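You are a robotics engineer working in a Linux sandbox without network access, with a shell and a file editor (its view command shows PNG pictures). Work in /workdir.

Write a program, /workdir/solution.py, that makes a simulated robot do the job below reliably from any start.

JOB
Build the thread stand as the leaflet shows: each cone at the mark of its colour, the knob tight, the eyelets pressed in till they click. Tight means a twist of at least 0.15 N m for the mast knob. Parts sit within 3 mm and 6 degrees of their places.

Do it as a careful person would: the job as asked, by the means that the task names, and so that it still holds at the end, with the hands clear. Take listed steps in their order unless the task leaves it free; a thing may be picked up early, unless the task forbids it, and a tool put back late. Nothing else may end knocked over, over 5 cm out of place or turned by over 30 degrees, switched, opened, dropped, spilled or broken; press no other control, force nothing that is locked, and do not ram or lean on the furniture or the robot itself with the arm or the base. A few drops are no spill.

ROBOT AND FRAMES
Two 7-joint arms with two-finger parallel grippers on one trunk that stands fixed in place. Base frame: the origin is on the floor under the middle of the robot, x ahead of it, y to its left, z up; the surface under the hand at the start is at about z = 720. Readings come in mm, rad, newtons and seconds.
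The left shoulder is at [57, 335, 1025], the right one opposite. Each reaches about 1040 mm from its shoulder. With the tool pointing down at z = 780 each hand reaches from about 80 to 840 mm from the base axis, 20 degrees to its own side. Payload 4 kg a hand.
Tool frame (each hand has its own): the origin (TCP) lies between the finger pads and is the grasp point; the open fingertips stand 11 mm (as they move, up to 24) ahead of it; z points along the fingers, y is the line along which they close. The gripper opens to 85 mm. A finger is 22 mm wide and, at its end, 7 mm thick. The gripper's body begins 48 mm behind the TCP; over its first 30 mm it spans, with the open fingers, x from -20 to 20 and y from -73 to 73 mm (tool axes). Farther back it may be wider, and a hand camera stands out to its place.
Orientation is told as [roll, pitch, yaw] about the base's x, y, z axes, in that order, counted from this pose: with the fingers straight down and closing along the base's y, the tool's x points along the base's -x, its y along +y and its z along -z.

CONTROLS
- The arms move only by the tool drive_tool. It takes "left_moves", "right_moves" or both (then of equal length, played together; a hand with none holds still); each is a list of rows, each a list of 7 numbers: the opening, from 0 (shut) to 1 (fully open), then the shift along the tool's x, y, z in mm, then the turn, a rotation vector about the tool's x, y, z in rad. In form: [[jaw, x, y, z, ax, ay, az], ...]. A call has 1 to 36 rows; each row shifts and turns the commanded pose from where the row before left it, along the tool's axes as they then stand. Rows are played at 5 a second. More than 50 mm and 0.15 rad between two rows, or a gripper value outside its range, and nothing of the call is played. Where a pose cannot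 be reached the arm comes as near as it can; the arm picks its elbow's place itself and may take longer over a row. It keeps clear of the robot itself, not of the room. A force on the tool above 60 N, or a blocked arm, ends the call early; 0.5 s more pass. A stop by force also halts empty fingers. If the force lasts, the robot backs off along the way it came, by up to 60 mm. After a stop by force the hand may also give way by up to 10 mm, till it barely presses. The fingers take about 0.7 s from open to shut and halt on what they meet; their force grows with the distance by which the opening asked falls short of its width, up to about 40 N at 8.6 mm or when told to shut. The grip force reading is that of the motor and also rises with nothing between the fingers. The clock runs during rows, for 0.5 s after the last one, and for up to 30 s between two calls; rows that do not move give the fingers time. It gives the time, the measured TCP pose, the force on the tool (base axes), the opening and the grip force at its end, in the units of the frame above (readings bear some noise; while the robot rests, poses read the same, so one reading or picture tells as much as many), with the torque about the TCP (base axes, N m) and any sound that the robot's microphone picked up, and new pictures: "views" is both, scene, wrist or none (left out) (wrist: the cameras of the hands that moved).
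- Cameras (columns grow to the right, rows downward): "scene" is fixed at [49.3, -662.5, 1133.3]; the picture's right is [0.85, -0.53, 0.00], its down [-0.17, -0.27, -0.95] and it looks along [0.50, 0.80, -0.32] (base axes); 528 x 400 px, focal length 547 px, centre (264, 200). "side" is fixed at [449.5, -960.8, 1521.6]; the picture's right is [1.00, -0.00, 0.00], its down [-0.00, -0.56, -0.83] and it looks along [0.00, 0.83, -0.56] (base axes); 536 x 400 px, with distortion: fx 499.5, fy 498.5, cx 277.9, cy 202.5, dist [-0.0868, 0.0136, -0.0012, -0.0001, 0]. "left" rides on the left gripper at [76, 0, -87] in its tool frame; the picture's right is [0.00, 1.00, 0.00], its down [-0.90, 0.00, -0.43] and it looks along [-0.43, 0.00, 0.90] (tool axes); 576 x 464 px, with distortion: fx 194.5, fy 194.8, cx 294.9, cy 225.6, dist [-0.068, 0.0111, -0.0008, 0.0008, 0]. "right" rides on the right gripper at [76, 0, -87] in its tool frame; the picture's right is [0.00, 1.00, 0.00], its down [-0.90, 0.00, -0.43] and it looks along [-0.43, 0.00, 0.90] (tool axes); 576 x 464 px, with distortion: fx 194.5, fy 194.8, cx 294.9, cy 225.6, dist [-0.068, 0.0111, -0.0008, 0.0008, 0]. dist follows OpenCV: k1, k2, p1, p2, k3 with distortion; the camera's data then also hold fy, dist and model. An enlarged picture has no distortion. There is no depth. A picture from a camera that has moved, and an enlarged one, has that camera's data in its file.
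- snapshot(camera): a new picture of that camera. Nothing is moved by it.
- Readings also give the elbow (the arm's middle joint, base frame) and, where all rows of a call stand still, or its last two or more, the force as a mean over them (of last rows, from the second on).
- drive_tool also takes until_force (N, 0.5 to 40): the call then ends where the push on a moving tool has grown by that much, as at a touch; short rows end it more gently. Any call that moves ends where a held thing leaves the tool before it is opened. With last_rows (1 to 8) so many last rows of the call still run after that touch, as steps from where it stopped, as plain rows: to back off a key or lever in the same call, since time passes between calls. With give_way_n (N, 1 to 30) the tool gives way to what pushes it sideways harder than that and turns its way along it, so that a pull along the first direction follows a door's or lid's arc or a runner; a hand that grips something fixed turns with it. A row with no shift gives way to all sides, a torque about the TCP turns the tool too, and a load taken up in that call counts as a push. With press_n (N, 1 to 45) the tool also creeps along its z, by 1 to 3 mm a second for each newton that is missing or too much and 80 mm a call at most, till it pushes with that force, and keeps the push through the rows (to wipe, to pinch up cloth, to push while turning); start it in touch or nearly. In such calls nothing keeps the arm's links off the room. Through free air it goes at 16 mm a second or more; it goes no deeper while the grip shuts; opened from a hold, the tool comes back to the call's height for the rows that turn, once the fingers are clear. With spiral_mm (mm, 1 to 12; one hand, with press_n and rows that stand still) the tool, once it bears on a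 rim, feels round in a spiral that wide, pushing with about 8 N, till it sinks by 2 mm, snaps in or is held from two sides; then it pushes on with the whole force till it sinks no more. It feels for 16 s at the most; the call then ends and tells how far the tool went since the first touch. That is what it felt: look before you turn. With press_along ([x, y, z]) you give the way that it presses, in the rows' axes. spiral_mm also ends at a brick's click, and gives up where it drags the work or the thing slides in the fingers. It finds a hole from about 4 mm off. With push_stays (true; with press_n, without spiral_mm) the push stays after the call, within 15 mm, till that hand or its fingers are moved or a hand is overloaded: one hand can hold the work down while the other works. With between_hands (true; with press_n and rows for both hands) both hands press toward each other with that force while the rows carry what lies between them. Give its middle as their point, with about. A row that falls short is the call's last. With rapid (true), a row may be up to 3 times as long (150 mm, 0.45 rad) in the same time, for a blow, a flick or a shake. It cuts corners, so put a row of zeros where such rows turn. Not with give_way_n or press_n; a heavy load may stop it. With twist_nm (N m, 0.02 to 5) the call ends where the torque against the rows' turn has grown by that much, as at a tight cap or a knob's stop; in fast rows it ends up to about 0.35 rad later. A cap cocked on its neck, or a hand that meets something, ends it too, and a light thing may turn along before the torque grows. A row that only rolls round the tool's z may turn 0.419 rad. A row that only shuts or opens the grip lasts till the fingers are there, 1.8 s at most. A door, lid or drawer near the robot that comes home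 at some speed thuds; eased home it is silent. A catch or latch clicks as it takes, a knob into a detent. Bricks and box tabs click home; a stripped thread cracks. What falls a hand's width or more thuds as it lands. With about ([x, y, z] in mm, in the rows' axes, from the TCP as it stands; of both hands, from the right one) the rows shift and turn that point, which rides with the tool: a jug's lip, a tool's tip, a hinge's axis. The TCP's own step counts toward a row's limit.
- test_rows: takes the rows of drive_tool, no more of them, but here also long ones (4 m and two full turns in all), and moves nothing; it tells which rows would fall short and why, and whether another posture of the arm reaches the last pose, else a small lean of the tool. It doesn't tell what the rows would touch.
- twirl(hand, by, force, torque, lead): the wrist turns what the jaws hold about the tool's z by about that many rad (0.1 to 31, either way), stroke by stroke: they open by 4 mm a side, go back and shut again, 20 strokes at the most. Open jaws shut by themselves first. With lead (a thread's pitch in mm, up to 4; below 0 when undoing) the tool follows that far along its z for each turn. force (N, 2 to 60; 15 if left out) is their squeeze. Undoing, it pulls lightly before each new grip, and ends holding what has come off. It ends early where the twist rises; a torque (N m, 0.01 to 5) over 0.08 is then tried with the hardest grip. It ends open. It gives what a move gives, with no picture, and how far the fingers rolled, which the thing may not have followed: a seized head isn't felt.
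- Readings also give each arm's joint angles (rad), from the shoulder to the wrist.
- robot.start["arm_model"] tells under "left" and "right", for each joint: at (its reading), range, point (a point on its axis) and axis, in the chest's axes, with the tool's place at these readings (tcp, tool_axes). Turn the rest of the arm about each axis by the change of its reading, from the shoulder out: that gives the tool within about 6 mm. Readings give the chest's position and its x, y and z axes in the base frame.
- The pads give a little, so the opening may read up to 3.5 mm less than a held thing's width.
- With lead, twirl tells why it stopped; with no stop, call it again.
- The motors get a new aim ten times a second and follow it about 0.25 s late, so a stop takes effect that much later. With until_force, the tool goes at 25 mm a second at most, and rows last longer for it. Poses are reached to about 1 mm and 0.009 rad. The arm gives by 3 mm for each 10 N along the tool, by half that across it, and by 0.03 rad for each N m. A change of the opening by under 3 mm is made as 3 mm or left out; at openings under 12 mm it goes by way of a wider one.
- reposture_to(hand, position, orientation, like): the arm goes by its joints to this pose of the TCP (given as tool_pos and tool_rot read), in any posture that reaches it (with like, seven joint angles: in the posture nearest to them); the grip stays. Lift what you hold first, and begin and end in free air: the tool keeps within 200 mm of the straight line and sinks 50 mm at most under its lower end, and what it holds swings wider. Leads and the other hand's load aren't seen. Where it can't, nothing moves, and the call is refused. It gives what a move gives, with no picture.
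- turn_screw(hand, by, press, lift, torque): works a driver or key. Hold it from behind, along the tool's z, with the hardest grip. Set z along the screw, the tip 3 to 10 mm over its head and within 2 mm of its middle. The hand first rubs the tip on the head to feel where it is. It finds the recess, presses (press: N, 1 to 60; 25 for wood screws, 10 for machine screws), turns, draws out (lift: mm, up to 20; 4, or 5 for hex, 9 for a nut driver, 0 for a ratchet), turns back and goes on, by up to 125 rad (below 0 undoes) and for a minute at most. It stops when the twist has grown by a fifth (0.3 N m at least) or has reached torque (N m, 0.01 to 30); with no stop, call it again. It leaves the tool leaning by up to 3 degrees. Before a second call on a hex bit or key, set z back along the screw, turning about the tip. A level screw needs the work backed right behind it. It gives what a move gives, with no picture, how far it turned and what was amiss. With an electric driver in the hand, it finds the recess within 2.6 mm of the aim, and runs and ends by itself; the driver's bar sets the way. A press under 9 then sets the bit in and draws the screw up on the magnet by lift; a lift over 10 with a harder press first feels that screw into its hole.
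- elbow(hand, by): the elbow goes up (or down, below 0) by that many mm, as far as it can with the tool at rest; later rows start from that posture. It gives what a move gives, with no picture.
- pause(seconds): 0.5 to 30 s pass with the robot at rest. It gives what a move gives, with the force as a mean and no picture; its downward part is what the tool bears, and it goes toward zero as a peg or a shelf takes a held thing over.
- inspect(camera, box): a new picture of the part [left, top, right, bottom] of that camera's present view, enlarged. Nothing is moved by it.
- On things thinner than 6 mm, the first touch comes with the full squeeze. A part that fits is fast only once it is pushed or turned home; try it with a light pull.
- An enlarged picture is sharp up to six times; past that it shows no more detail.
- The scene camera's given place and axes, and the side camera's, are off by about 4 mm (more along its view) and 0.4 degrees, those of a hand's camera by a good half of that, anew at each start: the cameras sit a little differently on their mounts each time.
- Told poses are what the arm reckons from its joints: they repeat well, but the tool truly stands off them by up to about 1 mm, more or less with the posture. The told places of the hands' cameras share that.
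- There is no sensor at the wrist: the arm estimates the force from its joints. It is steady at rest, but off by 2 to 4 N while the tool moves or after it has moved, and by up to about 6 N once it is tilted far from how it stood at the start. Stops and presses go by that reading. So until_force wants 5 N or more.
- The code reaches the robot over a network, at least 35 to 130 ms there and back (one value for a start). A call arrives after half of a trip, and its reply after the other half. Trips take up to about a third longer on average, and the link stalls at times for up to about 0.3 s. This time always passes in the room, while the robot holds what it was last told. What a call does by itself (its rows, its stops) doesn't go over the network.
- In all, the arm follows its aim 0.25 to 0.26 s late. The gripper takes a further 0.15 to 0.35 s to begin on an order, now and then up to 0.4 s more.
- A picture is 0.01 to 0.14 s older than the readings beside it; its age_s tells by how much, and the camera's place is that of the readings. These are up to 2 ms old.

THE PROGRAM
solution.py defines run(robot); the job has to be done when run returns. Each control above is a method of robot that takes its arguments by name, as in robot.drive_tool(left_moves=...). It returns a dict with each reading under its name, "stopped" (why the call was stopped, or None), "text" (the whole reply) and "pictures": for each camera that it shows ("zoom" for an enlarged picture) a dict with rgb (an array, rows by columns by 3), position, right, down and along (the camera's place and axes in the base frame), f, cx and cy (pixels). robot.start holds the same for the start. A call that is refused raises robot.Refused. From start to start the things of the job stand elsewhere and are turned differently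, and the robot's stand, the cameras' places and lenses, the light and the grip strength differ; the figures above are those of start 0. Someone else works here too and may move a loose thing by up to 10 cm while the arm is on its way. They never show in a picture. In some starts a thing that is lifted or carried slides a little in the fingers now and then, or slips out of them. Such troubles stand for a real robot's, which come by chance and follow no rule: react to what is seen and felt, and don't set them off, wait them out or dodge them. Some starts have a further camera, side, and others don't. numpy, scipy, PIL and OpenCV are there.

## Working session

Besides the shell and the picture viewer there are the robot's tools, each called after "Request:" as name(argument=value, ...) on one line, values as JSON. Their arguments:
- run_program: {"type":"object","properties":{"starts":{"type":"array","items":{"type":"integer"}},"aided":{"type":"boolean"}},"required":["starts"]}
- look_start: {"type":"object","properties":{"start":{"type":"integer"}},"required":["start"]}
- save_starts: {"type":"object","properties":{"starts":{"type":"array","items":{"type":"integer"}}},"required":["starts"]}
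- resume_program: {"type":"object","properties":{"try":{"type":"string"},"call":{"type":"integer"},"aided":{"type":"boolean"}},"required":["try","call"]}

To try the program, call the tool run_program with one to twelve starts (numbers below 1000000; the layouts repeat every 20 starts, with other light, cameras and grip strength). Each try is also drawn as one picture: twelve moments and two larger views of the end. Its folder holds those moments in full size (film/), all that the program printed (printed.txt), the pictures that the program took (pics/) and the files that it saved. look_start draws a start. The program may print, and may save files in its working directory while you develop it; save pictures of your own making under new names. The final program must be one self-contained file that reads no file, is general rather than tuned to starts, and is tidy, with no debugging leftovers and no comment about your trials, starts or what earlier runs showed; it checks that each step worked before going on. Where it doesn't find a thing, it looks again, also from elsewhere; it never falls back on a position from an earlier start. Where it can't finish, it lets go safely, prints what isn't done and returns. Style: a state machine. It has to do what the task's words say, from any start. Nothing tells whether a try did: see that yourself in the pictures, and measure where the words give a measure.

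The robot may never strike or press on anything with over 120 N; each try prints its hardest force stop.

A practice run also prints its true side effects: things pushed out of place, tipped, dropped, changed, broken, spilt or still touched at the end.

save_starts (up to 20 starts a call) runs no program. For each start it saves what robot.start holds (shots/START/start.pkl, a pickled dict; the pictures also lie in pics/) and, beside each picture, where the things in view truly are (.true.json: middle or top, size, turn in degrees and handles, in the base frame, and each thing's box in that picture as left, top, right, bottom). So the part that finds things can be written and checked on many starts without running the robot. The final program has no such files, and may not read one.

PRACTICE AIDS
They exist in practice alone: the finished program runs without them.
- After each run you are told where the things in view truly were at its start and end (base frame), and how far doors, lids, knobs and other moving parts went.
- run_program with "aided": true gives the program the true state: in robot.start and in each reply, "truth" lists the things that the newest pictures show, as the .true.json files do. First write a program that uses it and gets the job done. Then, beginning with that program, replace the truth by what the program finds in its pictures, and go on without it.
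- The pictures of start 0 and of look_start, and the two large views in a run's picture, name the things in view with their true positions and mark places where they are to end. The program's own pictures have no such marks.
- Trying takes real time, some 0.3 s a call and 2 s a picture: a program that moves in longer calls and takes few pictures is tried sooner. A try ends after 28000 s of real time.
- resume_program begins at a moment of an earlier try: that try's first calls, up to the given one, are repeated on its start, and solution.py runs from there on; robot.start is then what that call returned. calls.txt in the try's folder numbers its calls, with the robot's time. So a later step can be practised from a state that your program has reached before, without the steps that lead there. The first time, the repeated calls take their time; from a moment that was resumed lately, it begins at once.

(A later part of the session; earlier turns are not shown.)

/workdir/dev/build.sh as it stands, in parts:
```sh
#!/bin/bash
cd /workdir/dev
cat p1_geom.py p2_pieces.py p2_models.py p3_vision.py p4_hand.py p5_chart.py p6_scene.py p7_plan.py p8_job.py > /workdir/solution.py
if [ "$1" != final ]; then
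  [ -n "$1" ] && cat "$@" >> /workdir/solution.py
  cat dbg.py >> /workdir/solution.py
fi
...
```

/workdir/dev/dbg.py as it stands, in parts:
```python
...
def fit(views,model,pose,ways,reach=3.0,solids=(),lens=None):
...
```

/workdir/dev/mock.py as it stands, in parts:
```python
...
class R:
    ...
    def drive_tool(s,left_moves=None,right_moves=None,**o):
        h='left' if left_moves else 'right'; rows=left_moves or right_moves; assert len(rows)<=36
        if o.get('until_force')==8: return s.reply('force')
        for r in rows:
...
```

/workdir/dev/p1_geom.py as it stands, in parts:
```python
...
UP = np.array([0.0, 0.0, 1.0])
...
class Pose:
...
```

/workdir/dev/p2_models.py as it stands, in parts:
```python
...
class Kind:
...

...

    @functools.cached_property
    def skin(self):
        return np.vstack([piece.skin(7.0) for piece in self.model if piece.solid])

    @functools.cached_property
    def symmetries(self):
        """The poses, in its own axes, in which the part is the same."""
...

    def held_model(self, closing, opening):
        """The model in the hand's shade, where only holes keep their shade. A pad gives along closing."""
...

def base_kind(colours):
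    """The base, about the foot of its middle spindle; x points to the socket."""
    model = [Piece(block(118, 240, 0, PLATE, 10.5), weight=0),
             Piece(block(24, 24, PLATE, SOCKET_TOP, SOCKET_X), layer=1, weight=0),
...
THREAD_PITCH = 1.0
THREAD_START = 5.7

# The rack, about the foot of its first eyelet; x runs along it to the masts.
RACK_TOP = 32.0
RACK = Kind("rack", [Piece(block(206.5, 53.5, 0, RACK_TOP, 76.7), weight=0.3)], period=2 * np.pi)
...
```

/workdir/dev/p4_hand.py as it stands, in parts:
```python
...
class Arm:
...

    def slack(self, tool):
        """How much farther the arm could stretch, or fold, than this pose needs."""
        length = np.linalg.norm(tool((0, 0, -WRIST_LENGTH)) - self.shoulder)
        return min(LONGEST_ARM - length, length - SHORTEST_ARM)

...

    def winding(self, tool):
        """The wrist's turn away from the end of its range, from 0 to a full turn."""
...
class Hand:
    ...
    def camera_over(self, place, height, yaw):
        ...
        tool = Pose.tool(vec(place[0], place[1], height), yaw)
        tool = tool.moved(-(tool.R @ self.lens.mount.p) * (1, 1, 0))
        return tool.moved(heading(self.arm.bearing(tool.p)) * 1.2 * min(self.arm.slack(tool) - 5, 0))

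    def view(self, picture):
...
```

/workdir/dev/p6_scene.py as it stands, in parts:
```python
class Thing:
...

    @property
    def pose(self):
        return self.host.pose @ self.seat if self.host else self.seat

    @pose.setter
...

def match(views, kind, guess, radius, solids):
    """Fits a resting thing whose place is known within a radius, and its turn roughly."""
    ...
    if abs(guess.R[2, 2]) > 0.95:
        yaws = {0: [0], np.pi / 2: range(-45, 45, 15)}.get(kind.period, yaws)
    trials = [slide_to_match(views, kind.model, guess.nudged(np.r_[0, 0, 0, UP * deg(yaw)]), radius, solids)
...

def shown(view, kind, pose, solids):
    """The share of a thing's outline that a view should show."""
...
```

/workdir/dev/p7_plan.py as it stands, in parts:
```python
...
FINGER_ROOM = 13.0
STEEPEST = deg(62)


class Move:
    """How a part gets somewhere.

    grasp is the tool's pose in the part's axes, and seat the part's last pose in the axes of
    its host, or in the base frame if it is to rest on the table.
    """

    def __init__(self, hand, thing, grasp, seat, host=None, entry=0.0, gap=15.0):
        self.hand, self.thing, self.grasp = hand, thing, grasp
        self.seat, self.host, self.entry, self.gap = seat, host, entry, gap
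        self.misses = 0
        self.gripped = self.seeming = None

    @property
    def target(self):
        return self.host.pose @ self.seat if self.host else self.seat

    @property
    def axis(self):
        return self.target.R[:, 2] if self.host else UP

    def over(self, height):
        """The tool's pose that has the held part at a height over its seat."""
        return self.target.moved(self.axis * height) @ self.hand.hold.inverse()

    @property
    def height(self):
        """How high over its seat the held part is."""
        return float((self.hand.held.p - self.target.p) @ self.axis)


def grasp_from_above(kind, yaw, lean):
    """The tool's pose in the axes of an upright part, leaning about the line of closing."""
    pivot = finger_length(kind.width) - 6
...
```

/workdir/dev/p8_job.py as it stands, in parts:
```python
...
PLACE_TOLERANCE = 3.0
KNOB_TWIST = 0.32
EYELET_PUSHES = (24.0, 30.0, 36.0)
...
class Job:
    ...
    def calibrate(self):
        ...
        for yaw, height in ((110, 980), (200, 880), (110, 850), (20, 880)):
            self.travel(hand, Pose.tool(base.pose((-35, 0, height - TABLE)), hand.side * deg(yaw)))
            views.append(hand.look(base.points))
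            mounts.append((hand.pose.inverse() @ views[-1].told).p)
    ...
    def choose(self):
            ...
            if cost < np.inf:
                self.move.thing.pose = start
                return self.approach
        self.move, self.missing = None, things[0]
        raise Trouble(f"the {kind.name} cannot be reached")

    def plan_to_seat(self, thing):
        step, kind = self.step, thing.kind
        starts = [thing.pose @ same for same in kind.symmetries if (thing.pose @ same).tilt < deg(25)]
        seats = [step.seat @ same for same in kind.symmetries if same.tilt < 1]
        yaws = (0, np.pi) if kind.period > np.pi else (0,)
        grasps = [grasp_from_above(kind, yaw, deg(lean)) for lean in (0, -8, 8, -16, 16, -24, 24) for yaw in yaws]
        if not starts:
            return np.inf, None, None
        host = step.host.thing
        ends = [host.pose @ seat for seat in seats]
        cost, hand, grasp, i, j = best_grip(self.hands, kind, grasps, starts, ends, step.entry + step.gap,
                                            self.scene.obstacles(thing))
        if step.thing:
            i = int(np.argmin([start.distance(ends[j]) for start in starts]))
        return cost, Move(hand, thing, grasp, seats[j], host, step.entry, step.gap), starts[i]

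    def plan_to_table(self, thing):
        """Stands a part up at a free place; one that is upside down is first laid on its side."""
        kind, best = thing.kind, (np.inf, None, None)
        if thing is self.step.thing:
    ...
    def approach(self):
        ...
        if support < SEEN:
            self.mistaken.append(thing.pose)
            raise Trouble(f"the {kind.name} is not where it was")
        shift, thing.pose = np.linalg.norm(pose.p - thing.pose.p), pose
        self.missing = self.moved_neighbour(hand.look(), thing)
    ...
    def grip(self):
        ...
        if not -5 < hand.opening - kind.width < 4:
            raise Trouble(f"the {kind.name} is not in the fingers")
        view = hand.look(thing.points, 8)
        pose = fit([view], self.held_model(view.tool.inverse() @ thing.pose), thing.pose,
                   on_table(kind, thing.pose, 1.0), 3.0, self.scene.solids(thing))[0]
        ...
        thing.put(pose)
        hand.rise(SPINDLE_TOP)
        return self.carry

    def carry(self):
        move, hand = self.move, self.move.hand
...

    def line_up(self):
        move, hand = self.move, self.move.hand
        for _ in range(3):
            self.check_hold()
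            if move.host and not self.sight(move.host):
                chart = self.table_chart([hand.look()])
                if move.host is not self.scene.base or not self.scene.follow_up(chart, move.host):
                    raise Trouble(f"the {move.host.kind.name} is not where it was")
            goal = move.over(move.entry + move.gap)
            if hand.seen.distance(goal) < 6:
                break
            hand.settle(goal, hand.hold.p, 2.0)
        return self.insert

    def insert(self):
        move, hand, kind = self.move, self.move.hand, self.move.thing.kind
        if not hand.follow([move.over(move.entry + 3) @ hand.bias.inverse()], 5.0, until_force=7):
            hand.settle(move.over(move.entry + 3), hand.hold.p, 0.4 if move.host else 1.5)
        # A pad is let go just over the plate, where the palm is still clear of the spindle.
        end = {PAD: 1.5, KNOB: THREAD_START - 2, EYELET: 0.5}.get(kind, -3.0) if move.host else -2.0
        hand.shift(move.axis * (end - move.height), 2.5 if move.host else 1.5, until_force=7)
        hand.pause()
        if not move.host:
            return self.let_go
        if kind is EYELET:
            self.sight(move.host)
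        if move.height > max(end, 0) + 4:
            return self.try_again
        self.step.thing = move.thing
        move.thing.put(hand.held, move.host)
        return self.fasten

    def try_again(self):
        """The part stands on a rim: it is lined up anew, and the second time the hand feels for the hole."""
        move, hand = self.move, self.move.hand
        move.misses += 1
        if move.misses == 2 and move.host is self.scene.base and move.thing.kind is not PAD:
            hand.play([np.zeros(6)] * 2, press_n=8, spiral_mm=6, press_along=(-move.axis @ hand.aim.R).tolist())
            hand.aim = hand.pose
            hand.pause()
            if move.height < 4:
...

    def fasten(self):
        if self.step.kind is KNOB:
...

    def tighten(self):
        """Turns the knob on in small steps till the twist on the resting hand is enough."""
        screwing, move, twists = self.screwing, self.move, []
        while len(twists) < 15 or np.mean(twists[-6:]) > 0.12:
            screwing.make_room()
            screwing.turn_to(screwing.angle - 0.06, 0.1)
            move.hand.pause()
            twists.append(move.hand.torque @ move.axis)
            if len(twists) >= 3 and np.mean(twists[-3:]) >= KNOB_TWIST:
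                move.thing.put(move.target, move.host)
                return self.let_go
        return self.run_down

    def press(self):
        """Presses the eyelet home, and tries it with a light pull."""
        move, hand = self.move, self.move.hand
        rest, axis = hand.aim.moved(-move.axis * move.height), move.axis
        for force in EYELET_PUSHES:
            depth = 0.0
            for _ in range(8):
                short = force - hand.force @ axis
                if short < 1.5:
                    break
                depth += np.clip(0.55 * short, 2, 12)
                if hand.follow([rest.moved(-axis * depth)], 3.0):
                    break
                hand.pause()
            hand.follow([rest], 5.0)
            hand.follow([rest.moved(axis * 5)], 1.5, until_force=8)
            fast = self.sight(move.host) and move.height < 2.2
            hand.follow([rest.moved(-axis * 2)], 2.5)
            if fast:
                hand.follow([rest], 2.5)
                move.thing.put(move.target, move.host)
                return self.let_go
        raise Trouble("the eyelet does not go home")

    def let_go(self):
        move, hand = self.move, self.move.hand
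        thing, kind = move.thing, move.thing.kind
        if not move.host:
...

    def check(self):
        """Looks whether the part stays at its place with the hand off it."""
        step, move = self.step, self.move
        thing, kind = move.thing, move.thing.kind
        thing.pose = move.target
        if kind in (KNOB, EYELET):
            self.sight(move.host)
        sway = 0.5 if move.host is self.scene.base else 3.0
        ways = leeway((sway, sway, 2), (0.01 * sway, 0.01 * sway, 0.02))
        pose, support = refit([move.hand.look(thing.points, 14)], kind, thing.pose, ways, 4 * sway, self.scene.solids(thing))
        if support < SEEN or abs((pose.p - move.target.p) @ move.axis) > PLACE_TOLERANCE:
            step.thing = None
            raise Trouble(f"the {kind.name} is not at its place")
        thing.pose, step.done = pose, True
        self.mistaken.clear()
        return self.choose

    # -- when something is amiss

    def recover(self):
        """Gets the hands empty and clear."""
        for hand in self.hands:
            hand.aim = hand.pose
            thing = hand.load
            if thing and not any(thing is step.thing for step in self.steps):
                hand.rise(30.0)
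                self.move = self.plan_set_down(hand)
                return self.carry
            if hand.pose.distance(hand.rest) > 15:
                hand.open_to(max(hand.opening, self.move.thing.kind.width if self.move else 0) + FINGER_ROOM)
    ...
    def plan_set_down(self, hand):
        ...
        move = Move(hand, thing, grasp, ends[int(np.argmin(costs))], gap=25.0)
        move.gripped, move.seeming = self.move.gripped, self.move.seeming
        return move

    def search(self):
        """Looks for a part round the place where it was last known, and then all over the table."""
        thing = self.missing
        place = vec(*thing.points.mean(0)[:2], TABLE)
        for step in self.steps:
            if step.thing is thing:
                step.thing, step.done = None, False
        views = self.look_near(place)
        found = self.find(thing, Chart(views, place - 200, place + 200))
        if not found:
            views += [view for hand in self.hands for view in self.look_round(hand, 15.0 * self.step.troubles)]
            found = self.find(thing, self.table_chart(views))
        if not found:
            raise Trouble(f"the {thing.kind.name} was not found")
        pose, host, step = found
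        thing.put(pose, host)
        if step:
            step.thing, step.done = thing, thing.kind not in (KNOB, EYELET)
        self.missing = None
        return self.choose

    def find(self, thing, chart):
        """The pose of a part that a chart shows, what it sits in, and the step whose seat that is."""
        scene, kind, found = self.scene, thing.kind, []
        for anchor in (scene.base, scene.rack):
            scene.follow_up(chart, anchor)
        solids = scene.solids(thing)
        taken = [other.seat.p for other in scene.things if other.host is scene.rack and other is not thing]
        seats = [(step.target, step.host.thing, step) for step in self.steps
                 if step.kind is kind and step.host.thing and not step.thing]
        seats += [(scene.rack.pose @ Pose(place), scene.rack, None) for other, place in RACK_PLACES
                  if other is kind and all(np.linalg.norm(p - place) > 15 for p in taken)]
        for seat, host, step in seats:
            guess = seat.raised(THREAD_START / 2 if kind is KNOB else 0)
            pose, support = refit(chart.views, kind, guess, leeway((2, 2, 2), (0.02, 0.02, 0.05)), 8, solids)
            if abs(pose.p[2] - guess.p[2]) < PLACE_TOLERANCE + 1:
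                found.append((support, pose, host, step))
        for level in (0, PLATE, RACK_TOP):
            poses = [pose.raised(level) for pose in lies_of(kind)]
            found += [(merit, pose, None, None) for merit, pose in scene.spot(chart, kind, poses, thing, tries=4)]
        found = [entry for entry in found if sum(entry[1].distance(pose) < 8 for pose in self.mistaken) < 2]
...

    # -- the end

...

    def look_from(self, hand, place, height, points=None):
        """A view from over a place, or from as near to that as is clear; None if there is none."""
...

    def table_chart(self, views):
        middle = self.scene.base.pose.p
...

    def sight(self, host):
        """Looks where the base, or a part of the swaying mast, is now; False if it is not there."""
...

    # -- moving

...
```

```bash
cd /workdir/runs; sed -n '548,557p;568,586p;628,661p' 015_start0/log.txt | cut -c1-160
```

```text
[810 1160s] run_down:knob angle -0.35 in 5.15..-0.35 h -0.48 T [-0.14  0.13  0.08] F [-0.7  2.8 -1.5] j7 -2.712
[811 1160s]   TRUE mast knob [530.0, 97.0, 995.0] tilt 3 yaw 114.0 [987.0, 1004.0]
[814 1169s]   TRUE guide arm [524.0, 73.0, 977.0] tilt 2 yaw -19.0 [965.0, 989.0]
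[814 1169s]   STOP stopped in row 10 (right hand): the torque grew by the amount asked; the commanded pose is now the measured on F [0.7, 0.9, -0.3] at [533.6, 
[814 1171s] tighten:knob angle 4.26 in 5.15..-0.35 h -0.62 T [0.19 0.04 0.3 ] F [ 0.7  0.9 -0.3] j7 1.655
[816 1173s]   F [1.1 3.2 1.8] T [-0.02  0.07  0.44] h 0.9 w 26.8
[817 1173s]   TRUE guide arm [521.0, 74.0, 977.0] tilt 2 yaw -23.0 [965.0, 989.0]
[817 1173s]   TRUE mast knob [532.0, 99.0, 995.0] tilt 2 yaw 73.0 [987.0, 1003.0]
[818 1175s]   F [0.6 2.1 2. ] T [-0.01  0.07  0.5 ] h 0.8 w 26.8
[820 1177s]   F [1.  2.6 2.4] T [0.04 0.08 0.56] h 0.8 w 26.8
[838 1203s]   fit v[152] sup 1.00 n 54 moved [ 1.16 -0.07 -0.9 ] [-0.2 -2.2 -0. ]
[839 1205s] carry:eyelet w 16.0 F [-1.3  1.1  1.3] hold [ 0.4  -0.5  35.43]
[840 1211s] line_up:eyelet 
[842 1212s]   fit v[153] sup 0.97 n 79 moved [ 1.75  0.37 -1.36] [ 0.7 -3.8 -0.2]
[843 1212s]   fit v[154] sup 0.88 n 250 moved [-0.7   0.91 -0.93] [0.8 0.3 0.2]
[843 1212s] insert:eyelet w 16.0 F [-0.5 -0.3  2.1] hold [-0.17 -0.5  35.96]
[847 1216s]   settle 2 [0.1 0.1 0.2]10
[850 1219s]   fit v[155] sup 0.82 n 216 moved [1.88 1.07 0.11] [-0.   1.4 -0.4]
[850 1219s] fasten:eyelet w 16.0 F [ 1.2 -1.7  4.5] hold [-0.17 -0.5  35.96] inseat [-1.24  0.26  2.02] yaw 0.9 tilt 1.2
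[850 1219s] press:eyelet 
[851 1219s]   TRUE guide arm [533.0, 71.0, 976.0] tilt 4 yaw -6.0 [960.0, 993.0]
[852 1222s]   F [ 5.4 -4.6 15.8] T [-0.14 -0.24 -0.01] h -1.9 w 16.0
[853 1222s]   TRUE mast knob [538.0, 96.0, 995.0] tilt 5 yaw 87.0 [986.0, 1004.0]
[854 1224s]   F [ 6.3 -6.8 17.2] T [ 0.01 -0.31  0.  ] h -3.5 w 16.0
[856 1226s]   F [ 8.  -7.9 19.8] T [-0.03 -0.35 -0.07] h -4.1 w 16.0
[858 1228s]   F [ 9.  -8.2 22.8] T [-0.05 -0.31  0.  ] h -4.8 w 16.0
[861 1232s]   F [-1.3 -0.5 -0.7] T [ 0.   -0.32 -0.08] h 3.5 w 16.0
[862 1232s]   fit v[156] sup 0.88 n 217 moved [-2.01 -1.38  0.47] [ 0.5 -1.2  1.4]
[864 1234s] let_go:eyelet w 16.0 F [ 0.5 -1.3  4.6] hold [-0.17 -0.5  35.96] inseat [-0.99 -0.61 -0.76] yaw -0.8 tilt 0.5
[923 1304s]   fit v[170] sup 0.99 n 46 moved [-0.29 -0.06  0.  ] [0. 0. 0.]
[923 1304s]   fit v[170] sup 1.00 n 47 moved [ 0.48 -0.17 -0.46] [-0.3 -0.8  0. ]
[924 1306s] carry:eyelet w 15.2 F [ 0.4  0.4 -1.7] hold [ 0.1  -0.01 34.69]
[925 1311s] line_up:eyelet 
[927 1312s]   fit v[171] sup 0.97 n 67 moved [ 1.03 -0.1  -0.61] [-0.3 -2.4 -0.1]
[928 1312s]   fit v[172] sup 0.82 n 63 moved [ 0.24 -0.16  0.23] [-0.1 -0.   0.1]
[928 1312s] insert:eyelet w 15.2 F [1.1 1.6 0.1] hold [-0.41 -0.04 34.85]
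[932 1316s]   settle 2 [-0.3 -0.   0.7]5
[935 1319s] fasten:eyelet w 15.2 F [ 0.  -0.3  1.1] hold [-0.41 -0.04 34.85] inseat [ 0.09 -0.41  1.07] yaw -0.0 tilt 0.3
[935 1319s] press:eyelet 
[936 1319s]   TRUE thread eyelet [526.0, 45.0, 975.0] tilt 4 yaw -95.0 [965.0, 985.0]
[937 1322s]   F [-6.5 -3.7 13.9] T [-0.11  0.03  0.11] h -4.0 w 15.2
[939 1324s]   F [-9.6 -5.6 19.7] T [-0.15  0.13  0.12] h -5.7 w 15.2
[940 1324s]   TRUE threaded mast [531.0, 102.0, 929.0] tilt 5 yaw -95.0 [858.0, 1000.0]
[940 1324s]   TRUE mast knob [527.0, 98.0, 995.0] tilt 5 yaw 88.0 [986.0, 1004.0]
[941 1325s]   F [-11.3  -6.9  22.4] T [-0.19  0.23  0.11] h -6.4 w 15.2
[944 1329s]   F [-0.2  0.2 -3. ] T [-0.22 -0.09 -0.28] h 3.6 w 15.2
[948 1333s]   F [-7.3 -4.1 15.1] T [ 0.06 -0.07 -0.15] h -3.9 w 15.2
[950 1334s]   TRUE guide arm [527.0, 72.0, 975.0] tilt 5 yaw -5.0 [958.0, 992.0]
[950 1335s]   F [-12.   -6.5  22.8] T [-0.09  0.08 -0.18] h -7.2 w 15.2
[951 1335s]   TRUE mast coupler [535.0, 105.0, 855.0] tilt 1 yaw 85.0 [823.0, 888.0]
[952 1337s]   F [-13.6  -8.2  27.7] T [-0.03  0.2  -0.17] h -7.9 w 15.2
[954 1339s]   F [-15.   -9.3  30.1] T [-0.1   0.15 -0.19] h -8.1 w 15.2
[955 1339s]   TRUE thread eyelet [531.0, 46.0, 977.0] tilt 2 yaw -94.0 [967.0, 986.0]
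[956 1340s]   TRUE guide arm [533.0, 72.0, 980.0] tilt 2 yaw -3.0 [967.0, 993.0]
[956 1340s]   TRUE mast knob [534.0, 99.0, 998.0] tilt 2 yaw 89.0 [990.0, 1007.0]
[956 1340s]   TRUE thread eyelet [531.0, 45.0, 980.0] tilt 2 yaw -94.0 [970.0, 989.0]
[957 1343s]   F [ 0.4 -0.2 -2.7] T [ 0.07  0.17 -0.15] h 3.4 w 15.2
[961 1346s]   F [-5.7 -3.5 14. ] T [ 0.03  0.04 -0.14] h -3.8 w 15.2
[963 1349s]   F [-13.1  -9.2  28.6] T [ 0.01 -0.02 -0.23] h -7.3 w 15.2
[965 1351s]   F [-15.  -10.5  32.5] T [ 0.05 -0.08 -0.21] h -8.2 w 15.2
[967 1353s]   F [-15.7 -11.8  34.7] T [ 0.07 -0.09 -0.28] h -8.6 w 15.2
[970 1357s]   F [ 0.7  0.9 -3.4] T [ 0.12  0.16 -0.16] h 3.9 w 15.2
[972 1358s] TROUBLE Trouble the eyelet does not go home
```

```bash
cd /workdir/dev; cat > t6.py <<'E'
from tools import *
K={k.name:k for k in [PAD,HOLDER,*CONES.values(),LOWER_MAST,COUPLER,UPPER_MAST,KNOB,EYELET,GUIDE_ARM]}
for run in sys.argv[1:]:
    V=views(run); pre=None; done=True; print(run)
    for i,v in enumerate(V):
        if ':' not in v.tag: continue
        st,name=v.tag.split(':'); k=K[name]
        if st=='approach' and v.dist is None and v.fits: pre=Pose(*v.fits[-1]['pose'])
        if st=='grip': hold=v.tool.inverse()@pre; done=False; hold.p[1]=0
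        if st=='line_up' and not done:
            done=True; out=f'{i} {name[:9]:9}'
            tool=v.tool; part=tool@hold; c=tool.R[:,1]; axes=np.column_stack([np.cross(c,UP),c,UP])
            ways=leeway((0,.5,3),(.008,.04 if k is GUIDE_ARM else 0,.008 if k.period else 0),axes,part.p-tool((0,0,15)))
            M=[k.held_model(hold.R[1]*(1,1,0),v.width)]
            if k is PAD:
                M+=[k.held_model(hold.R[1]*(1,1,0),60),M[0][:1],k.held_model(hold.R[1]*(1,1,0),60)[:1]]
            for m in M:
                p,s=fit([v],m,part,ways,4.)
                out+=f' | {s:.2f} {((p.p-part.p)@axes).round(1)} {np.degrees(turn_vector(p.R@part.R.T)@axes).round(1)[:2]}'
            print(out)
E
python3 t6.py 015_start0 015_start3 015_start10 | sed 's/  */ /g'; python3 sv.py 015_start0 3 0.75 154 172 156
```

```text
015_start0
18 pad | 0.57 [-0. -0.4 -0.8] [-0.1 -0. ] | 0.61 [ 0. -0.2 0.2] [ 0. -0.] | 0.51 [-0. -0.4 -0.8] [-0.1 -0. ] | 0.63 [-0. -0. 0.3] [ 0. -0.]
32 pad | 0.56 [ 0. -0.3 -0.8] [-0.1 -0. ] | 0.64 [-0. -0.3 0.2] [-0. 0.] | 0.46 [ 0. -0.1 -1. ] [-0.1 0. ] | 0.56 [ 0. -0.3 0.3] [0. 0.]
42 pad | 0.57 [-0. -0.4 -0.9] [-0. 0.] | 0.71 [ 0. -0.3 -0.4] [ 0. -0.] | 0.55 [ 0. -0.2 -0.9] [-0.3 -0. ] | 0.68 [-0. -0.1 -0.2] [-0. 0.]
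54 pad | 0.58 [ 0. -0.3 -0.7] [0.1 0. ] | 0.62 [ 0. -0.2 0.2] [ 0.1 -0. ] | 0.52 [-0. -0.1 -0.8] [-0.1 -0. ] | 0.67 [-0. 0.2 0.2] [-0. -0.]
66 pad | 0.64 [ 0. -0.4 -0.5] [-0. -0.] | 0.73 [ 0. -0.2 -0.2] [-0.1 0. ] | 0.59 [ 0. -0.6 -0.5] [0.3 0. ] | 0.74 [ 0. -0.1 -0. ] [-0.1 0. ]
72 cone hold | 0.95 [-0. -0. -0.4] [-0.2 -0. ]
78 cone hold | 0.96 [-0. 0. -0.] [-0.2 0. ]
84 cone hold | 0.85 [ 0. -0.3 -0.3] [0. 0.]
90 yellow co | 0.48 [-0. -0.2 -0.3] [0.2 0. ]
96 red cone | 0.44 [-0. -0.5 -0.1] [-0.1 -0. ]
102 blue cone | 0.45 [ 0. -0.3 0. ] [ 0.1 -0. ]
108 lower mas | 0.86 [-0. 0.1 0.3] [-0.2 0. ]
126 coupler | 0.81 [-0. 0.1 -2.7] [-0.1 0. ]
132 threaded | 0.87 [-0. -0.2 0.9] [0.1 0. ]
138 guide arm | 0.77 [ 0.1 -0.2 -0.6] [ 0.2 -0.6]
146 knob | 0.99 [0. 0.1 0. ] [-0.1 0. ]
153 eyelet | 0.67 [ 0. -0.5 -0.6] [-0.1 -0. ]
162 eyelet | 0.93 [ 0. 0.1 -0.1] [ 0. -0.]
171 eyelet | 0.93 [-0. -0. -0.2] [0. 0.]
015_start3
18 pad | 0.57 [-0. 0. -0.3] [-0. -0.] | 0.76 [ 0. 0.1 -0.1] [-0. -0.] | 0.73 [-0. -0.1 -0.2] [0.2 0. ] | 0.76 [ 0. -0. -0.] [ 0. -0.]
24 pad | 0.87 [-0. 0.1 -0.4] [0.1 0. ] | 0.88 [ 0. 0.1 -0.4] [-0. -0.] | 0.86 [-0. -0.1 -0.2] [ 0.2 -0. ] | 0.86 [-0. 0.1 -0.3] [ 0. -0.]
30 pad | 0.54 [ 0. 0.1 -0.8] [-0. 0.] | 0.73 [ 0. 0.1 -0.5] [-0. 0.] | 0.52 [ 0. 0.2 -0.8] [-0.1 -0. ] | 0.72 [-0. 0. -0.3] [ 0. -0.]
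36 cone hold | 0.90 [-0. -0.3 0.1] [-0.2 -0. ]
42 cone hold | 0.95 [ 0. -0.3 -0.1] [-0. 0.]
48 cone hold | 0.92 [ 0. 0.1 -0.2] [ 0. -0.]
54 yellow co | 0.48 [-0. -0.2 0.1] [-0.1 -0. ]
60 red cone | 0.44 [-0. 0.2 0. ] [-0.1 0. ]
66 blue cone | 0.57 [-0. -0.2 -0.1] [-0.1 -0. ]
77 lower mas | 0.87 [ 0. -0.7 0.4] [-0.2 -0. ]
95 lower mas | 0.82 [-0. -0.7 0. ] [-0.1 0. ]
101 coupler | 0.81 [ 0. -0.3 -2.4] [-0.3 -0. ]
107 threaded | 0.89 [-0. -0.6 -1.1] [-0.3 0. ]
115 guide arm | 0.84 [-0.8 0.1 -0.7] [0.1 4.3]
015_start10
18 pad | 0.62 [ 0. -0.3 -0.8] [ 0.1 -0. ] | 0.71 [-0. -0.2 -0. ] [-0. -0.] | 0.52 [-0. -0.2 -0.8] [0. 0.] | 0.70 [ 0. -0. 0.1] [-0. 0.]
26 pad | 0.62 [ 0. -0.4 -0.9] [ 0.1 -0. ] | 0.72 [-0. -0.4 -0.1] [ 0. -0.] | 0.57 [ 0. -0.4 -0.8] [ 0.1 -0. ] | 0.74 [ 0. -0.4 0. ] [0. 0.]
36 pad | 0.55 [-0. -0.3 -0.7] [-0. -0.] | 0.71 [ 0. -0.5 -0.1] [-0.1 -0. ] | 0.53 [-0. -0.2 -0.7] [-0.2 -0. ] | 0.70 [-0. -0.5 0.1] [-0.1 0. ]
42 cone hold | 0.95 [-0. 0.2 -0. ] [-0.1 0. ]
48 cone hold | 0.98 [0. 0.1 0.5] [-0. -0.]
54 cone hold | 0.91 [-0. 0.1 0.1] [-0.2 0. ]
60 yellow co | 0.42 [-0. -0.1 -0. ] [0.1 0. ]
66 red cone | 0.47 [-0. -0.3 -0.2] [-0.1 0. ]
72 blue cone | 0.58 [ 0. -0.3 -0.5] [-0. 0.]
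78 lower mas | 0.69 [-0. -0.2 -0. ] [-0.1 0. ]
86 coupler | 0.85 [-0. 0.1 0.2] [0.1 0. ]
92 threaded | 0.97 [-0. -0.3 -0.3] [-0. 0.]
98 guide arm | 0.86 [-0. -0.4 -0.3] [0. 0.1]
106 knob | 0.74 [ 0. 0.1 -1.1] [-0. -0.]
```

View /tmp/m.png

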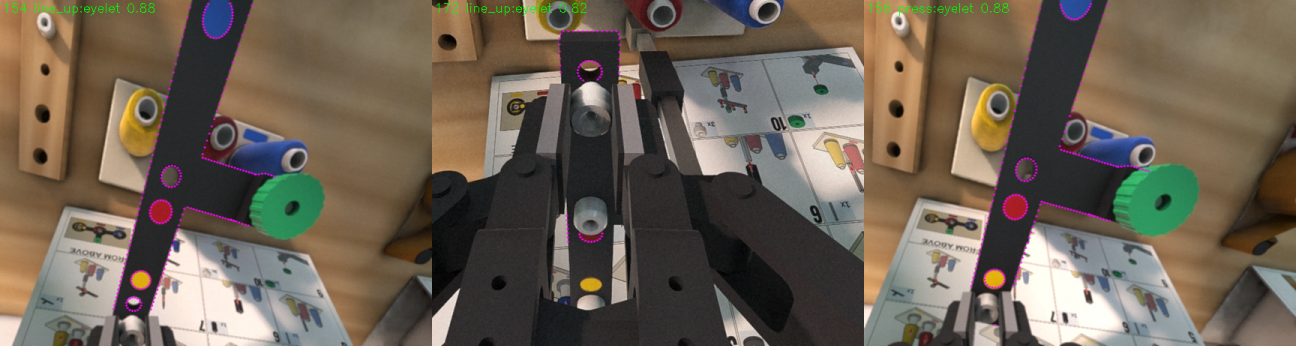

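```bash
cd /workdir/dev; python3 - <<'E'
def sub(f,a,b):
    s=open(f).read(); assert s.count(a)==1,(f,a,s.count(a)); open(f,'w').write(s.replace(a,b))
def between(f,a,b,new):
    s=open(f).read(); i=s.index(a); j=s.index(b,i); open(f,'w').write(s[:i]+new+s[j:])
between('p2_models.py','    def held_model(self','\n\ndef base_kind','''    @functools.cached_property
    def shaded(self):
        """The model in the hand's shade, where white and grey tell nothing."""
        return [Piece(piece.corners, None if piece.colour in ("white", "grey") else piece.colour,
                      piece.layer, piece.weight) for piece in self.model]
''')
sub('p2_models.py','THREAD_START = 5.7\n','''THREAD_START = 5.7
# The guide arm in the base's axes, as its weight makes the mast lean.
SAGGING_ARM = Pose((SOCKET_X - 6.3, 0, 247.8), turn((0, deg(-3.5), 0)))
''')
between('p6_scene.py','def match(views','def shown(','''def match(views, kind, guess, radius, solids, ways=None):
    """Fits a thing whose place is known within a radius, and its turn roughly."""
    yaws = (-8, -4, 0, 4, 8)
    if abs(guess.R[2, 2]) > 0.95:
        yaws = {0: [0], np.pi / 2: range(-45, 45, 15)}.get(kind.period, yaws)
    trials = [slide_to_match(views, kind.model, guess.nudged(np.r_[0, 0, 0, UP * deg(yaw)]), radius, solids)
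              for yaw in yaws]
    best = max(trials, key=lambda trial: trial[0])[1]
    return fit(views, kind.model, best, on_table(kind, best) if ways is None else ways, 4.0, solids)


def refit(views, kind, pose, ways, radius, solids):
    """Fits a thing where it should be; if the pictures do not bear that out, within a radius."""
    found = fit(views, kind.model, pose, ways, 4.0, solids)
    if found[1] < 0.7:
        found = max(found, match(views, kind, pose, radius, solids, ways), key=lambda entry: entry[1])
    return found


''')
sub('p6_scene.py','range(-45, 45, 15)','range(-30, 46, 15)')
between('p7_plan.py','class Move:','def grasp_from_above','''class Move:
    """How a part gets somewhere.

    grasp is the tool's pose in the part's axes, and seat the part's last pose in the axes of
    its host, or in the base frame if it is to rest on the table.
    """

    def __init__(self, hand, thing, grasp, seat, host=None, entry=0.0, gap=15.0):
        self.hand, self.thing, self.grasp = hand, thing, grasp
        self.seat, self.host, self.entry, self.gap = seat, host, entry, gap
        self.swings = thing.kind.period > np.pi or thing.pose.tilt > deg(25)
        self.misses = 0

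    @property
    def target(self):
        return self.host.pose @ self.seat if self.host else self.seat

    @property
    def axis(self):
        return self.target.R[:, 2] if self.host else UP

    def over(self, height):
        """The tool's pose that has the held part at a height over its seat; after a miss, a little aside."""
        tool = self.target.moved(self.axis * height) @ self.hand.hold.inverse()
        return tool.moved(np.cross(tool.R[:, 1], self.axis) * RETRIES[self.misses])

    @property
    def height(self):
        """How high over its seat the held part is."""
        return float((self.hand.held.p - self.target.p) @ self.axis)


''')
sub('p7_plan.py','STEEPEST = deg(62)\n','''STEEPEST = deg(62)
# How far aside a part is offered at each try, in the direction that the camera judges worst.
RETRIES = (0.0, 1.8, -1.8, 3.4, -3.4)
''')
f='p8_job.py'
sub(f,'''    @property
    def target(self):
        return self.host.thing.pose @ self.seat
''','''    @property
    def target(self):
        return self.host.thing.pose @ self.seat
''')
sub(f,'''            self.travel(hand, Pose.tool(base.pose((-35, 0, height - TABLE)), hand.side * deg(yaw)))
''','''            self.travel(hand, hand.arm.within_reach(Pose.tool(base.pose((-35, 0, height - TABLE)), hand.side * deg(yaw))))
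''')
sub('p4_hand.py','''    def winding(self''','''    def within_reach(self, tool):
        """The pose, drawn toward the shoulder as far as it has to be."""
        for _ in range(3):
            tool = tool.moved(heading(self.bearing(tool.p)) * min(LONGEST_ARM - 8 - self.length(tool), 0))
        return tool

    def winding(self''')
sub('p4_hand.py','''    def slack(self, tool):
        """How much farther the arm could stretch, or fold, than this pose needs."""
        length = np.linalg.norm(tool((0, 0, -WRIST_LENGTH)) - self.shoulder)
''','''    def length(self, tool):
        return np.linalg.norm(tool((0, 0, -WRIST_LENGTH)) - self.shoulder)

    def slack(self, tool):
        """How much farther the arm could stretch, or fold, than this pose needs."""
        length = self.length(tool)
''')
sub('p4_hand.py','''        tool = tool.moved(-(tool.R @ self.lens.mount.p) * (1, 1, 0))
        return tool.moved(heading(self.arm.bearing(tool.p)) * 1.2 * min(self.arm.slack(tool) - 5, 0))
''','''        return self.arm.within_reach(tool.moved(-(tool.R @ self.lens.mount.p) * (1, 1, 0)))
''')
between(f,'    def plan_to_seat(self','    def plan_to_table','''    def plan_to_seat(self, thing):
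        step, kind = self.step, thing.kind
        starts = [thing.pose @ same for same in kind.symmetries if (thing.pose @ same).tilt < deg(25)]
        spins = [same for same in kind.symmetries if same.tilt < 1]
        yaws = (0, np.pi) if kind.period > np.pi else (0,)
        grasps = [grasp_from_above(kind, yaw, deg(lean)) for lean in (0, -8, 8, -16, 16, -24, 24) for yaw in yaws]
        if not starts:
            return np.inf, None, None
        ends = [step.target @ spin for spin in spins]
        cost, hand, grasp, i, j = best_grip(self.hands, kind, grasps, starts, ends, step.entry + step.gap,
                                            self.scene.obstacles(thing))
        if cost == np.inf:
            return cost, None, None
        if step.thing:
            i = int(np.argmin([start.distance(ends[j]) for start in starts]))
        move = Move(hand, thing, spins[j] @ grasp, step.seat, step.host.thing, step.entry, step.gap)
        return cost, move, starts[i] @ spins[j].inverse()

''')
sub(f,'''                self.move.thing.pose = start
''','''                self.move.thing.pose = start
                self.move.swings = kind.period > np.pi or start.tilt > deg(25)
''')
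sub('p7_plan.py','''        self.swings = thing.kind.period > np.pi or thing.pose.tilt > deg(25)
        self.misses = 0
''','''        self.swings, self.misses = False, 0
''')
between(f,'''        view = hand.look(thing.points, 8)
        pose = fit([view], self.held_model''','    def carry(self)','''        # The fingers centre and square the part; along them it stays where it was.
        off = hand.seen.inverse() @ thing.pose @ move.grasp
        hand.hold = Pose(off.p * (1, 0, 1), turn(turn_vector(off.R) * (0, 1, 0))) @ move.grasp.inverse()
        hand.load, hand.span = thing, hand.opening
        if thing is self.step.thing:
            return self.fasten
        thing.put(hand.held)
        hand.rise(SPINDLE_TOP)
        return self.carry

''')
between(f,'    def line_up(self)','    def fasten(self)','''    def line_up(self):
        move, hand = self.move, self.move.hand
        for _ in range(3):
            self.check_hold()
            if move.host and not self.sight(hand, move.host):
                chart = self.table_chart([hand.look()])
                if move.host is not self.scene.base or not self.scene.follow_up(chart, move.host):
                    raise Trouble(f"the {move.host.kind.name} is not where it was")
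                return self.carry
            goal = move.over(move.entry + move.gap)
            if hand.seen.distance(goal) < 6:
                break
            hand.settle(goal, hand.hold.p, 2.0)
        return self.insert

    def insert(self):
        move, hand, kind = self.move, self.move.hand, self.move.thing.kind
        if not hand.follow([move.over(move.entry + 3) @ hand.bias.inverse()], 5.0, until_force=7):
            hand.settle(move.over(move.entry + 3), hand.hold.p, 0.4 if move.host else 1.5)
        if not move.host:
            hand.shift(UP * (-2 - move.height), 1.5, until_force=7)
            return self.let_go
        # A pad is let go just over the plate, where the palm is still clear of the spindle.
        end = {PAD: 1.5, KNOB: THREAD_START - 2, EYELET: 0.5}.get(kind, -3.0)
        hand.shift(move.axis * (end - move.height), 2.5, until_force=7)
        self.step.thing = move.thing
        hand.pause()
        if kind is EYELET:
            self.sight(hand, move.host)
        if move.height > max(end, 0) + 4 and not (kind is KNOB and self.is_fast()):
            return self.try_again
        move.thing.put(hand.held, move.host)
        return self.fasten

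    def try_again(self):
        """The part stands on a rim: it is lifted and lined up anew."""
        move, self.step.thing = self.move, None
        move.hand.shift(move.axis * (move.entry + move.gap - move.height), 8.0)
        if move.misses + 1 == len(RETRIES):
            raise Trouble(f"the {move.thing.kind.name} does not go in")
        move.misses += 1
        return self.line_up

''')
between(f,'    def tighten(self)','    def let_go(self)','''    def tighten(self):
        """Turns the knob on in small steps till the twist on the resting hand is enough."""
        screwing, move, twists = self.screwing, self.move, []
        while len(twists) < (15 if screwing.height < THREAD_PITCH else 4) or np.mean(twists[-4:]) > 0.15:
            move.hand.pause()
            twists.append(move.hand.torque @ move.axis)
            if len(twists) >= 3 and min(twists[-3:]) >= KNOB_TWIST:
                move.thing.put(move.target, move.host)
                return self.let_go
            if twists[-1] < KNOB_TWIST:
                screwing.make_room()
                screwing.turn_to(screwing.angle - 0.06, 0.1)
        return self.run_down

    def press(self):
        """Presses the eyelet home, harder each time till it is fast."""
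        move, hand = self.move, self.move.hand
        rest = hand.aim.moved(-move.axis * max(move.height, 0))
        for force in EYELET_PUSHES:
            self.push(rest, force)
            hand.follow([rest], 5.0)
            if self.is_fast():
                move.thing.put(move.target, move.host)
                return self.let_go
        raise Trouble("the eyelet does not go home")

    def push(self, rest, force):
        """Goes down from a pose, as the mast and the arm give, till the held part bears a force."""
        hand, axis, depth = self.move.hand, self.move.axis, 0.0
        for _ in range(9):
            short = force - hand.force @ axis
            if short < 1.5:
                return
            depth += np.clip(0.55 * short, 2, 12)
            if hand.follow([rest.moved(-axis * depth)], 3.0):
                return
            hand.pause()

    def is_fast(self):
        """Tries the held part with a light pull: whether the guide arm comes along."""
        move, hand, arm = self.move, self.move.hand, self.move.host
        hand.pause()
        self.sight(hand, arm)
        rest, before, seat = hand.aim, hand.seen, move.target.p
        fast = bool(hand.shift(move.axis * 6, 1.5, until_force=9))
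        if not fast:
            view = hand.look(arm.points, 12)
            move.thing.pose = hand.held
            ways = leeway((0, 0, 0), (0.02, 0.02, 0.02), lever=arm.pose.p - seat)
            stayed, came = (fit([view], arm.kind.model, pose, ways, 3.0, self.scene.solids(arm))[1]
                            for pose in (arm.pose, hand.seen @ before.inverse() @ arm.pose))
            fast = came > stayed
        hand.follow([rest], 2.0)
        return fast

''')
between(f,'    def check(self)','    # -- when something','''    def check(self):
        """Looks whether the part stays at its place with the hand off it."""
        step, self.step.thing = self.step, None
        if not self.seated(self.move.hand, self.move.thing):
            raise Trouble(f"the {step.kind.name} is not at its place")
        step.done = True
        self.mistaken.clear()
        return self.choose

    def seated(self, hand, thing):
        """Looks whether a part is at the present step's place, and notes it there if so."""
        step, kind, base = self.step, thing.kind, self.scene.base
        host = step.host.thing
        if kind in (KNOB, EYELET):
            self.sight(hand, host)
        place = base.pose @ SAGGING_ARM if host.kind is UPPER_MAST else step.target
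        sway = 0.5 if host is base else 3.0
        view = hand.look(place(kind.corners), 14)
        ways = leeway((sway, sway, 2), (0.01 * sway, 0.01 * sway, 0.02 if kind.period else 0))
        for height in (0, THREAD_START) if kind is KNOB else (0,):
            pose, support = refit([view], kind, place.raised(height), ways, 4 * sway, self.scene.solids(thing))
            high = pose.p[2] - place.p[2]
            if support >= SEEN and abs(high - height) <= PLACE_TOLERANCE:
                thing.put(pose.raised(0 if kind is KNOB else -high), host)
                step.thing = thing
                return True
        return False

''')
sub(f,'''                hand.rise(30.0)
                self.move = self.plan_set_down(hand)''','''                hand.rise(SPINDLE_TOP)
                self.move = self.plan_set_down(hand)''')
sub(f,"        move.gripped, move.seeming = self.move.gripped, self.move.seeming\n","        move.swings = self.move.swings\n")
between(f,'    def search(self)','    # -- the end','''    def search(self):
        """Looks for a part at its seat, then round the place where it was last known, and then all over the table."""
        thing, step = self.missing, self.step
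        place = vec(*thing.points.mean(0)[:2], TABLE)
        if thing is step.thing:
            step.thing, step.done = None, False
        if thing.kind is step.kind and np.linalg.norm((step.target.p - place)[:2]) < 80:
            hand = self.nearest_hand(place)
            if self.hover(hand, step.target.p, step.target.p[2] + thing.kind.height + 45) and self.seated(hand, thing):
                step.done, self.missing = thing.kind not in (KNOB, EYELET), None
                return self.choose
        views = self.look_near(place)
        if not self.find(thing, Chart(views, place - 200, place + 200)):
            views += [view for hand in self.hands for view in self.look_round(hand, 15.0 * step.troubles)]
            if not self.find(thing, self.table_chart(views)):
                raise Trouble(f"the {thing.kind.name} was not found")
        self.missing = None
        return self.choose

    def find(self, thing, chart):
        """Finds a part in a chart: in the rack, on a spindle, or standing or lying anywhere."""
        scene, kind = self.scene, thing.kind
        for anchor in (scene.base, scene.rack):
            scene.follow_up(chart, anchor)
        taken = [other.seat.p for other in scene.things if other.host is scene.rack and other is not thing]
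        seats = [(scene.rack.pose @ Pose(place), scene.rack) for other, place in RACK_PLACES
                 if other is kind and all(np.linalg.norm(p - place) > 15 for p in taken)]
        seats += [(step.target, None) for step in self.steps
                  if step.kind.height == kind.height and step.host.thing is scene.base and not step.thing]
        found = [(*refit(chart.views, kind, seat, on_table(kind, seat, 1.0), 3, scene.solids(thing))[::-1], host)
                 for seat, host in seats]
        for level in (0, PLATE, RACK_TOP):
            poses = [pose.raised(level) for pose in lies_of(kind)]
            found += [(merit, pose, None) for merit, pose in scene.spot(chart, kind, poses, thing, tries=4)]
        found = [entry for entry in found if sum(entry[1].distance(pose) < 8 for pose in self.mistaken) < 2]
        merit, pose, host = max(found, key=lambda entry: entry[0], default=(0, None, None))
        if merit < FOUND - 0.02 * self.step.troubles:
            return False
        thing.put(pose, host)
        return True

''')
between(f,'    def look_from(self','    def table_chart','''    def nearest_hand(self, place):
        return min(self.hands, key=lambda hand: np.linalg.norm(hand.arm.shoulder - place))

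    def hover(self, hand, place, height):
        """Brings the camera over a place, or as near to that as is clear; False if it cannot."""
        solids, body = self.scene.obstacles(), hand_shape(round(hand.opening))[1]
        for rise, yaw in itertools.product((0, 40, 80), (90, 40, 140)):
            tool = hand.camera_over(place, height + rise, hand.side * deg(yaw))
            if strain(hand, tool, 0, hand.opening, []) < np.inf and gap(solids, tool(body), CLEARANCE) >= CLEARANCE:
                self.travel(hand, tool)
                return True
        return False

    def look_round(self, hand, aside=0.0):
        """Whole views of one hand's side of the table."""
        return [hand.look() for x, y in ((-170, 40), (-170, 260), (60, 260))
                if self.hover(hand, self.scene.base.pose.p + vec(x + aside, hand.side * (y + aside)), 960)]

    def look_near(self, place, points=None):
        """Enlarged views of the table round a place."""
        hand = self.nearest_hand(place)
        points = circle(160, 0, count=8) + place if points is None else points
        return [hand.look(points) for x, y in ((10, 60), (-90, 10), (-10, -70))
                if self.hover(hand, place + vec(x, hand.side * y), 960)]

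''')
between(f,'    def sight(self','    # -- moving','''    def sight(self, hand, host):
        """Looks where the base, or a part of the swaying mast, is now; False if it is not there."""
        kind = host.kind
        if hand.load:
            hand.load.pose = hand.held
        if host is self.scene.base:
            points, ways = block(118, 200, PLATE, SPINDLE_TOP, 10), on_table(kind, host.pose, 2.0)
        else:
            points = np.maximum(kind.corners, (-np.inf, -np.inf, kind.height - 60))
            lever = host.pose.p - self.scene.base.pose((SOCKET_X, 0, 80))
            ways = np.vstack([leeway((0, 0, 0), (0.02, 0.02, 0), lever=lever), leeway((1, 1, 0), (0.015, 0.015, 0.03))])
        view, solids = hand.look(host.pose(points), 12), self.scene.solids(host)
        if shown(view, kind, host.pose, solids) < 0.08:
            return True
        pose, support = refit([view], kind, host.pose, ways, 12, solids)
        if support >= SEEN:
            host.pose = pose
        return support >= SEEN

    def check_hold(self):
        """Looks how the part has shifted in the fingers: it may slide down, and swing if it hangs to one side."""
        move, hand, kind = self.move, self.move.hand, self.move.thing.kind
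        view = hand.look(hand.held(kind.corners), 12)
        closing, pivot = view.tool.R[:, 1], view.tool((0, 0, 15))
        axes = np.column_stack([np.cross(closing, UP), closing, UP])

        def fitted(part):
            ways = leeway((0.3 * move.swings, 0.5, 3), (0.008, 0.04 * move.swings, 0.008), axes, part.p - pivot)
            return fit([view], kind.shaded, part, ways, 4.0)

        part, support = fitted(hand.held)
        if support < 0.65:
            guesses = [(Pose(pivot, turn(closing * deg(swing))) @ hand.held.moved(-pivot)).raised(-slide)
                       for slide in range(0, 21, 2) for swing in (range(-30, 31, 4) if move.swings else [0])]
            guess = max(guesses, key=lambda pose: slide_to_match([view], kind.shaded, pose, 0.3)[0])
            part, support = max((part, support), fitted(guess), key=lambda entry: entry[1])
        if support >= 0.3:
            hand.hold = view.tool.inverse() @ part
        elif move.host:
            raise Trouble(f"the {kind.name} is askew in the fingers")

''')
sub(f,'KNOB_TWIST = 0.32','KNOB_TWIST = 0.3')
sub(f,'''            raise Trouble(f"the {kind.name} is not in the fingers")
        # The''','''            self.mistaken.append(thing.pose)
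            raise Trouble(f"the {kind.name} is not in the fingers")
        # The''')
E
./build.sh final; python3 lint.py ../solution.py; sed -i "s/o.get('until_force')==8/o.get('until_force')==9/" mock.py; (python3 mock.py 0 7 12 > /tmp/a.txt 2>&1 &  python3 mock.py 10 15 6 > /tmp/b.txt 2>&1; wait); cat /tmp/a.txt /tmp/b.txt | grep -v 'is built' | cut -c1-420
```

```text
[270, 320, 328, 568, 810, 849, 1171, 1217, 1341, 1363, 1426, 1431, 1465, 1679] long lines
0 padL padL padL[16, 16] conR conL[8, 8] conR[24, 24] yelL redL bluL lowR couR thrL guiL knoR[0, 2] eyeR[0, 4] eyeL[0, 4] eyeL[0, 4] sim 688 calls 383 pics 102 slack 1 cpu 7 [1.5, 'choose']
7 padL padL[16, 16] padL[16, 16] conR conR conR yelL redL bluL lowR couR thrR guiR[8, 8] knoR[0, 2] eyeR[0, 4] eyeR[0, 4] !no clear way for the right hand! eyeR[0, 4] eyeL[0, 4] sim 667 calls 387 pics 105 slack 15 cpu 10 [1.9, 'choose']
12 padL padL padL[16, 16] conR conL conL yelL redL bluL lowL couL thrL[8, 8] guiL knoR[16, 18] eyeR[0, 4] eyeL[0, 4] eyeL[0, 4] sim 820 calls 518 pics 102 slack -1 cpu 6 [1.4, 'choose']
10 padL padL padL conR conR conR[8, 8] yelL redL bluL lowL[8, 8] couR[16, 16] thrL[16, 16] guiL[8, 8] knoR[16, 18] !there is no room to turn the knob! knoL[10, 10] eyeR[0, 4] !no clear way for the left hand! eyeR[0, 4] eyeR[8, 11] eyeL[0, 4] sim 675 calls 388 pics 109 slack -1 cpu 9 [1.2, 'choose']
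15 padL padL padL conR conL conL yelL redL bluL lowL[8, 8] couL thrL[16, 16] guiL[8, 8] knoL[8, 10] eyeL[0, 4] eyeL[0, 4] eyeL[0, 4] sim 689 calls 385 pics 102 slack -0 cpu 6 [1.1, 'choose']
6 padL padL padL conR conR conL yelL redL bluL lowL couR thrL guiL[8, 8] knoR[8, 10] eyeR[0, 4] eyeL[0, 4] !no clear way for the left hand! eyeL[0, 4] eyeL[0, 4] !no clear way for the left hand! eyeL[0, 4] sim 817 calls 479 pics 108 slack -1 cpu 12 [1.6, 'choose']
```

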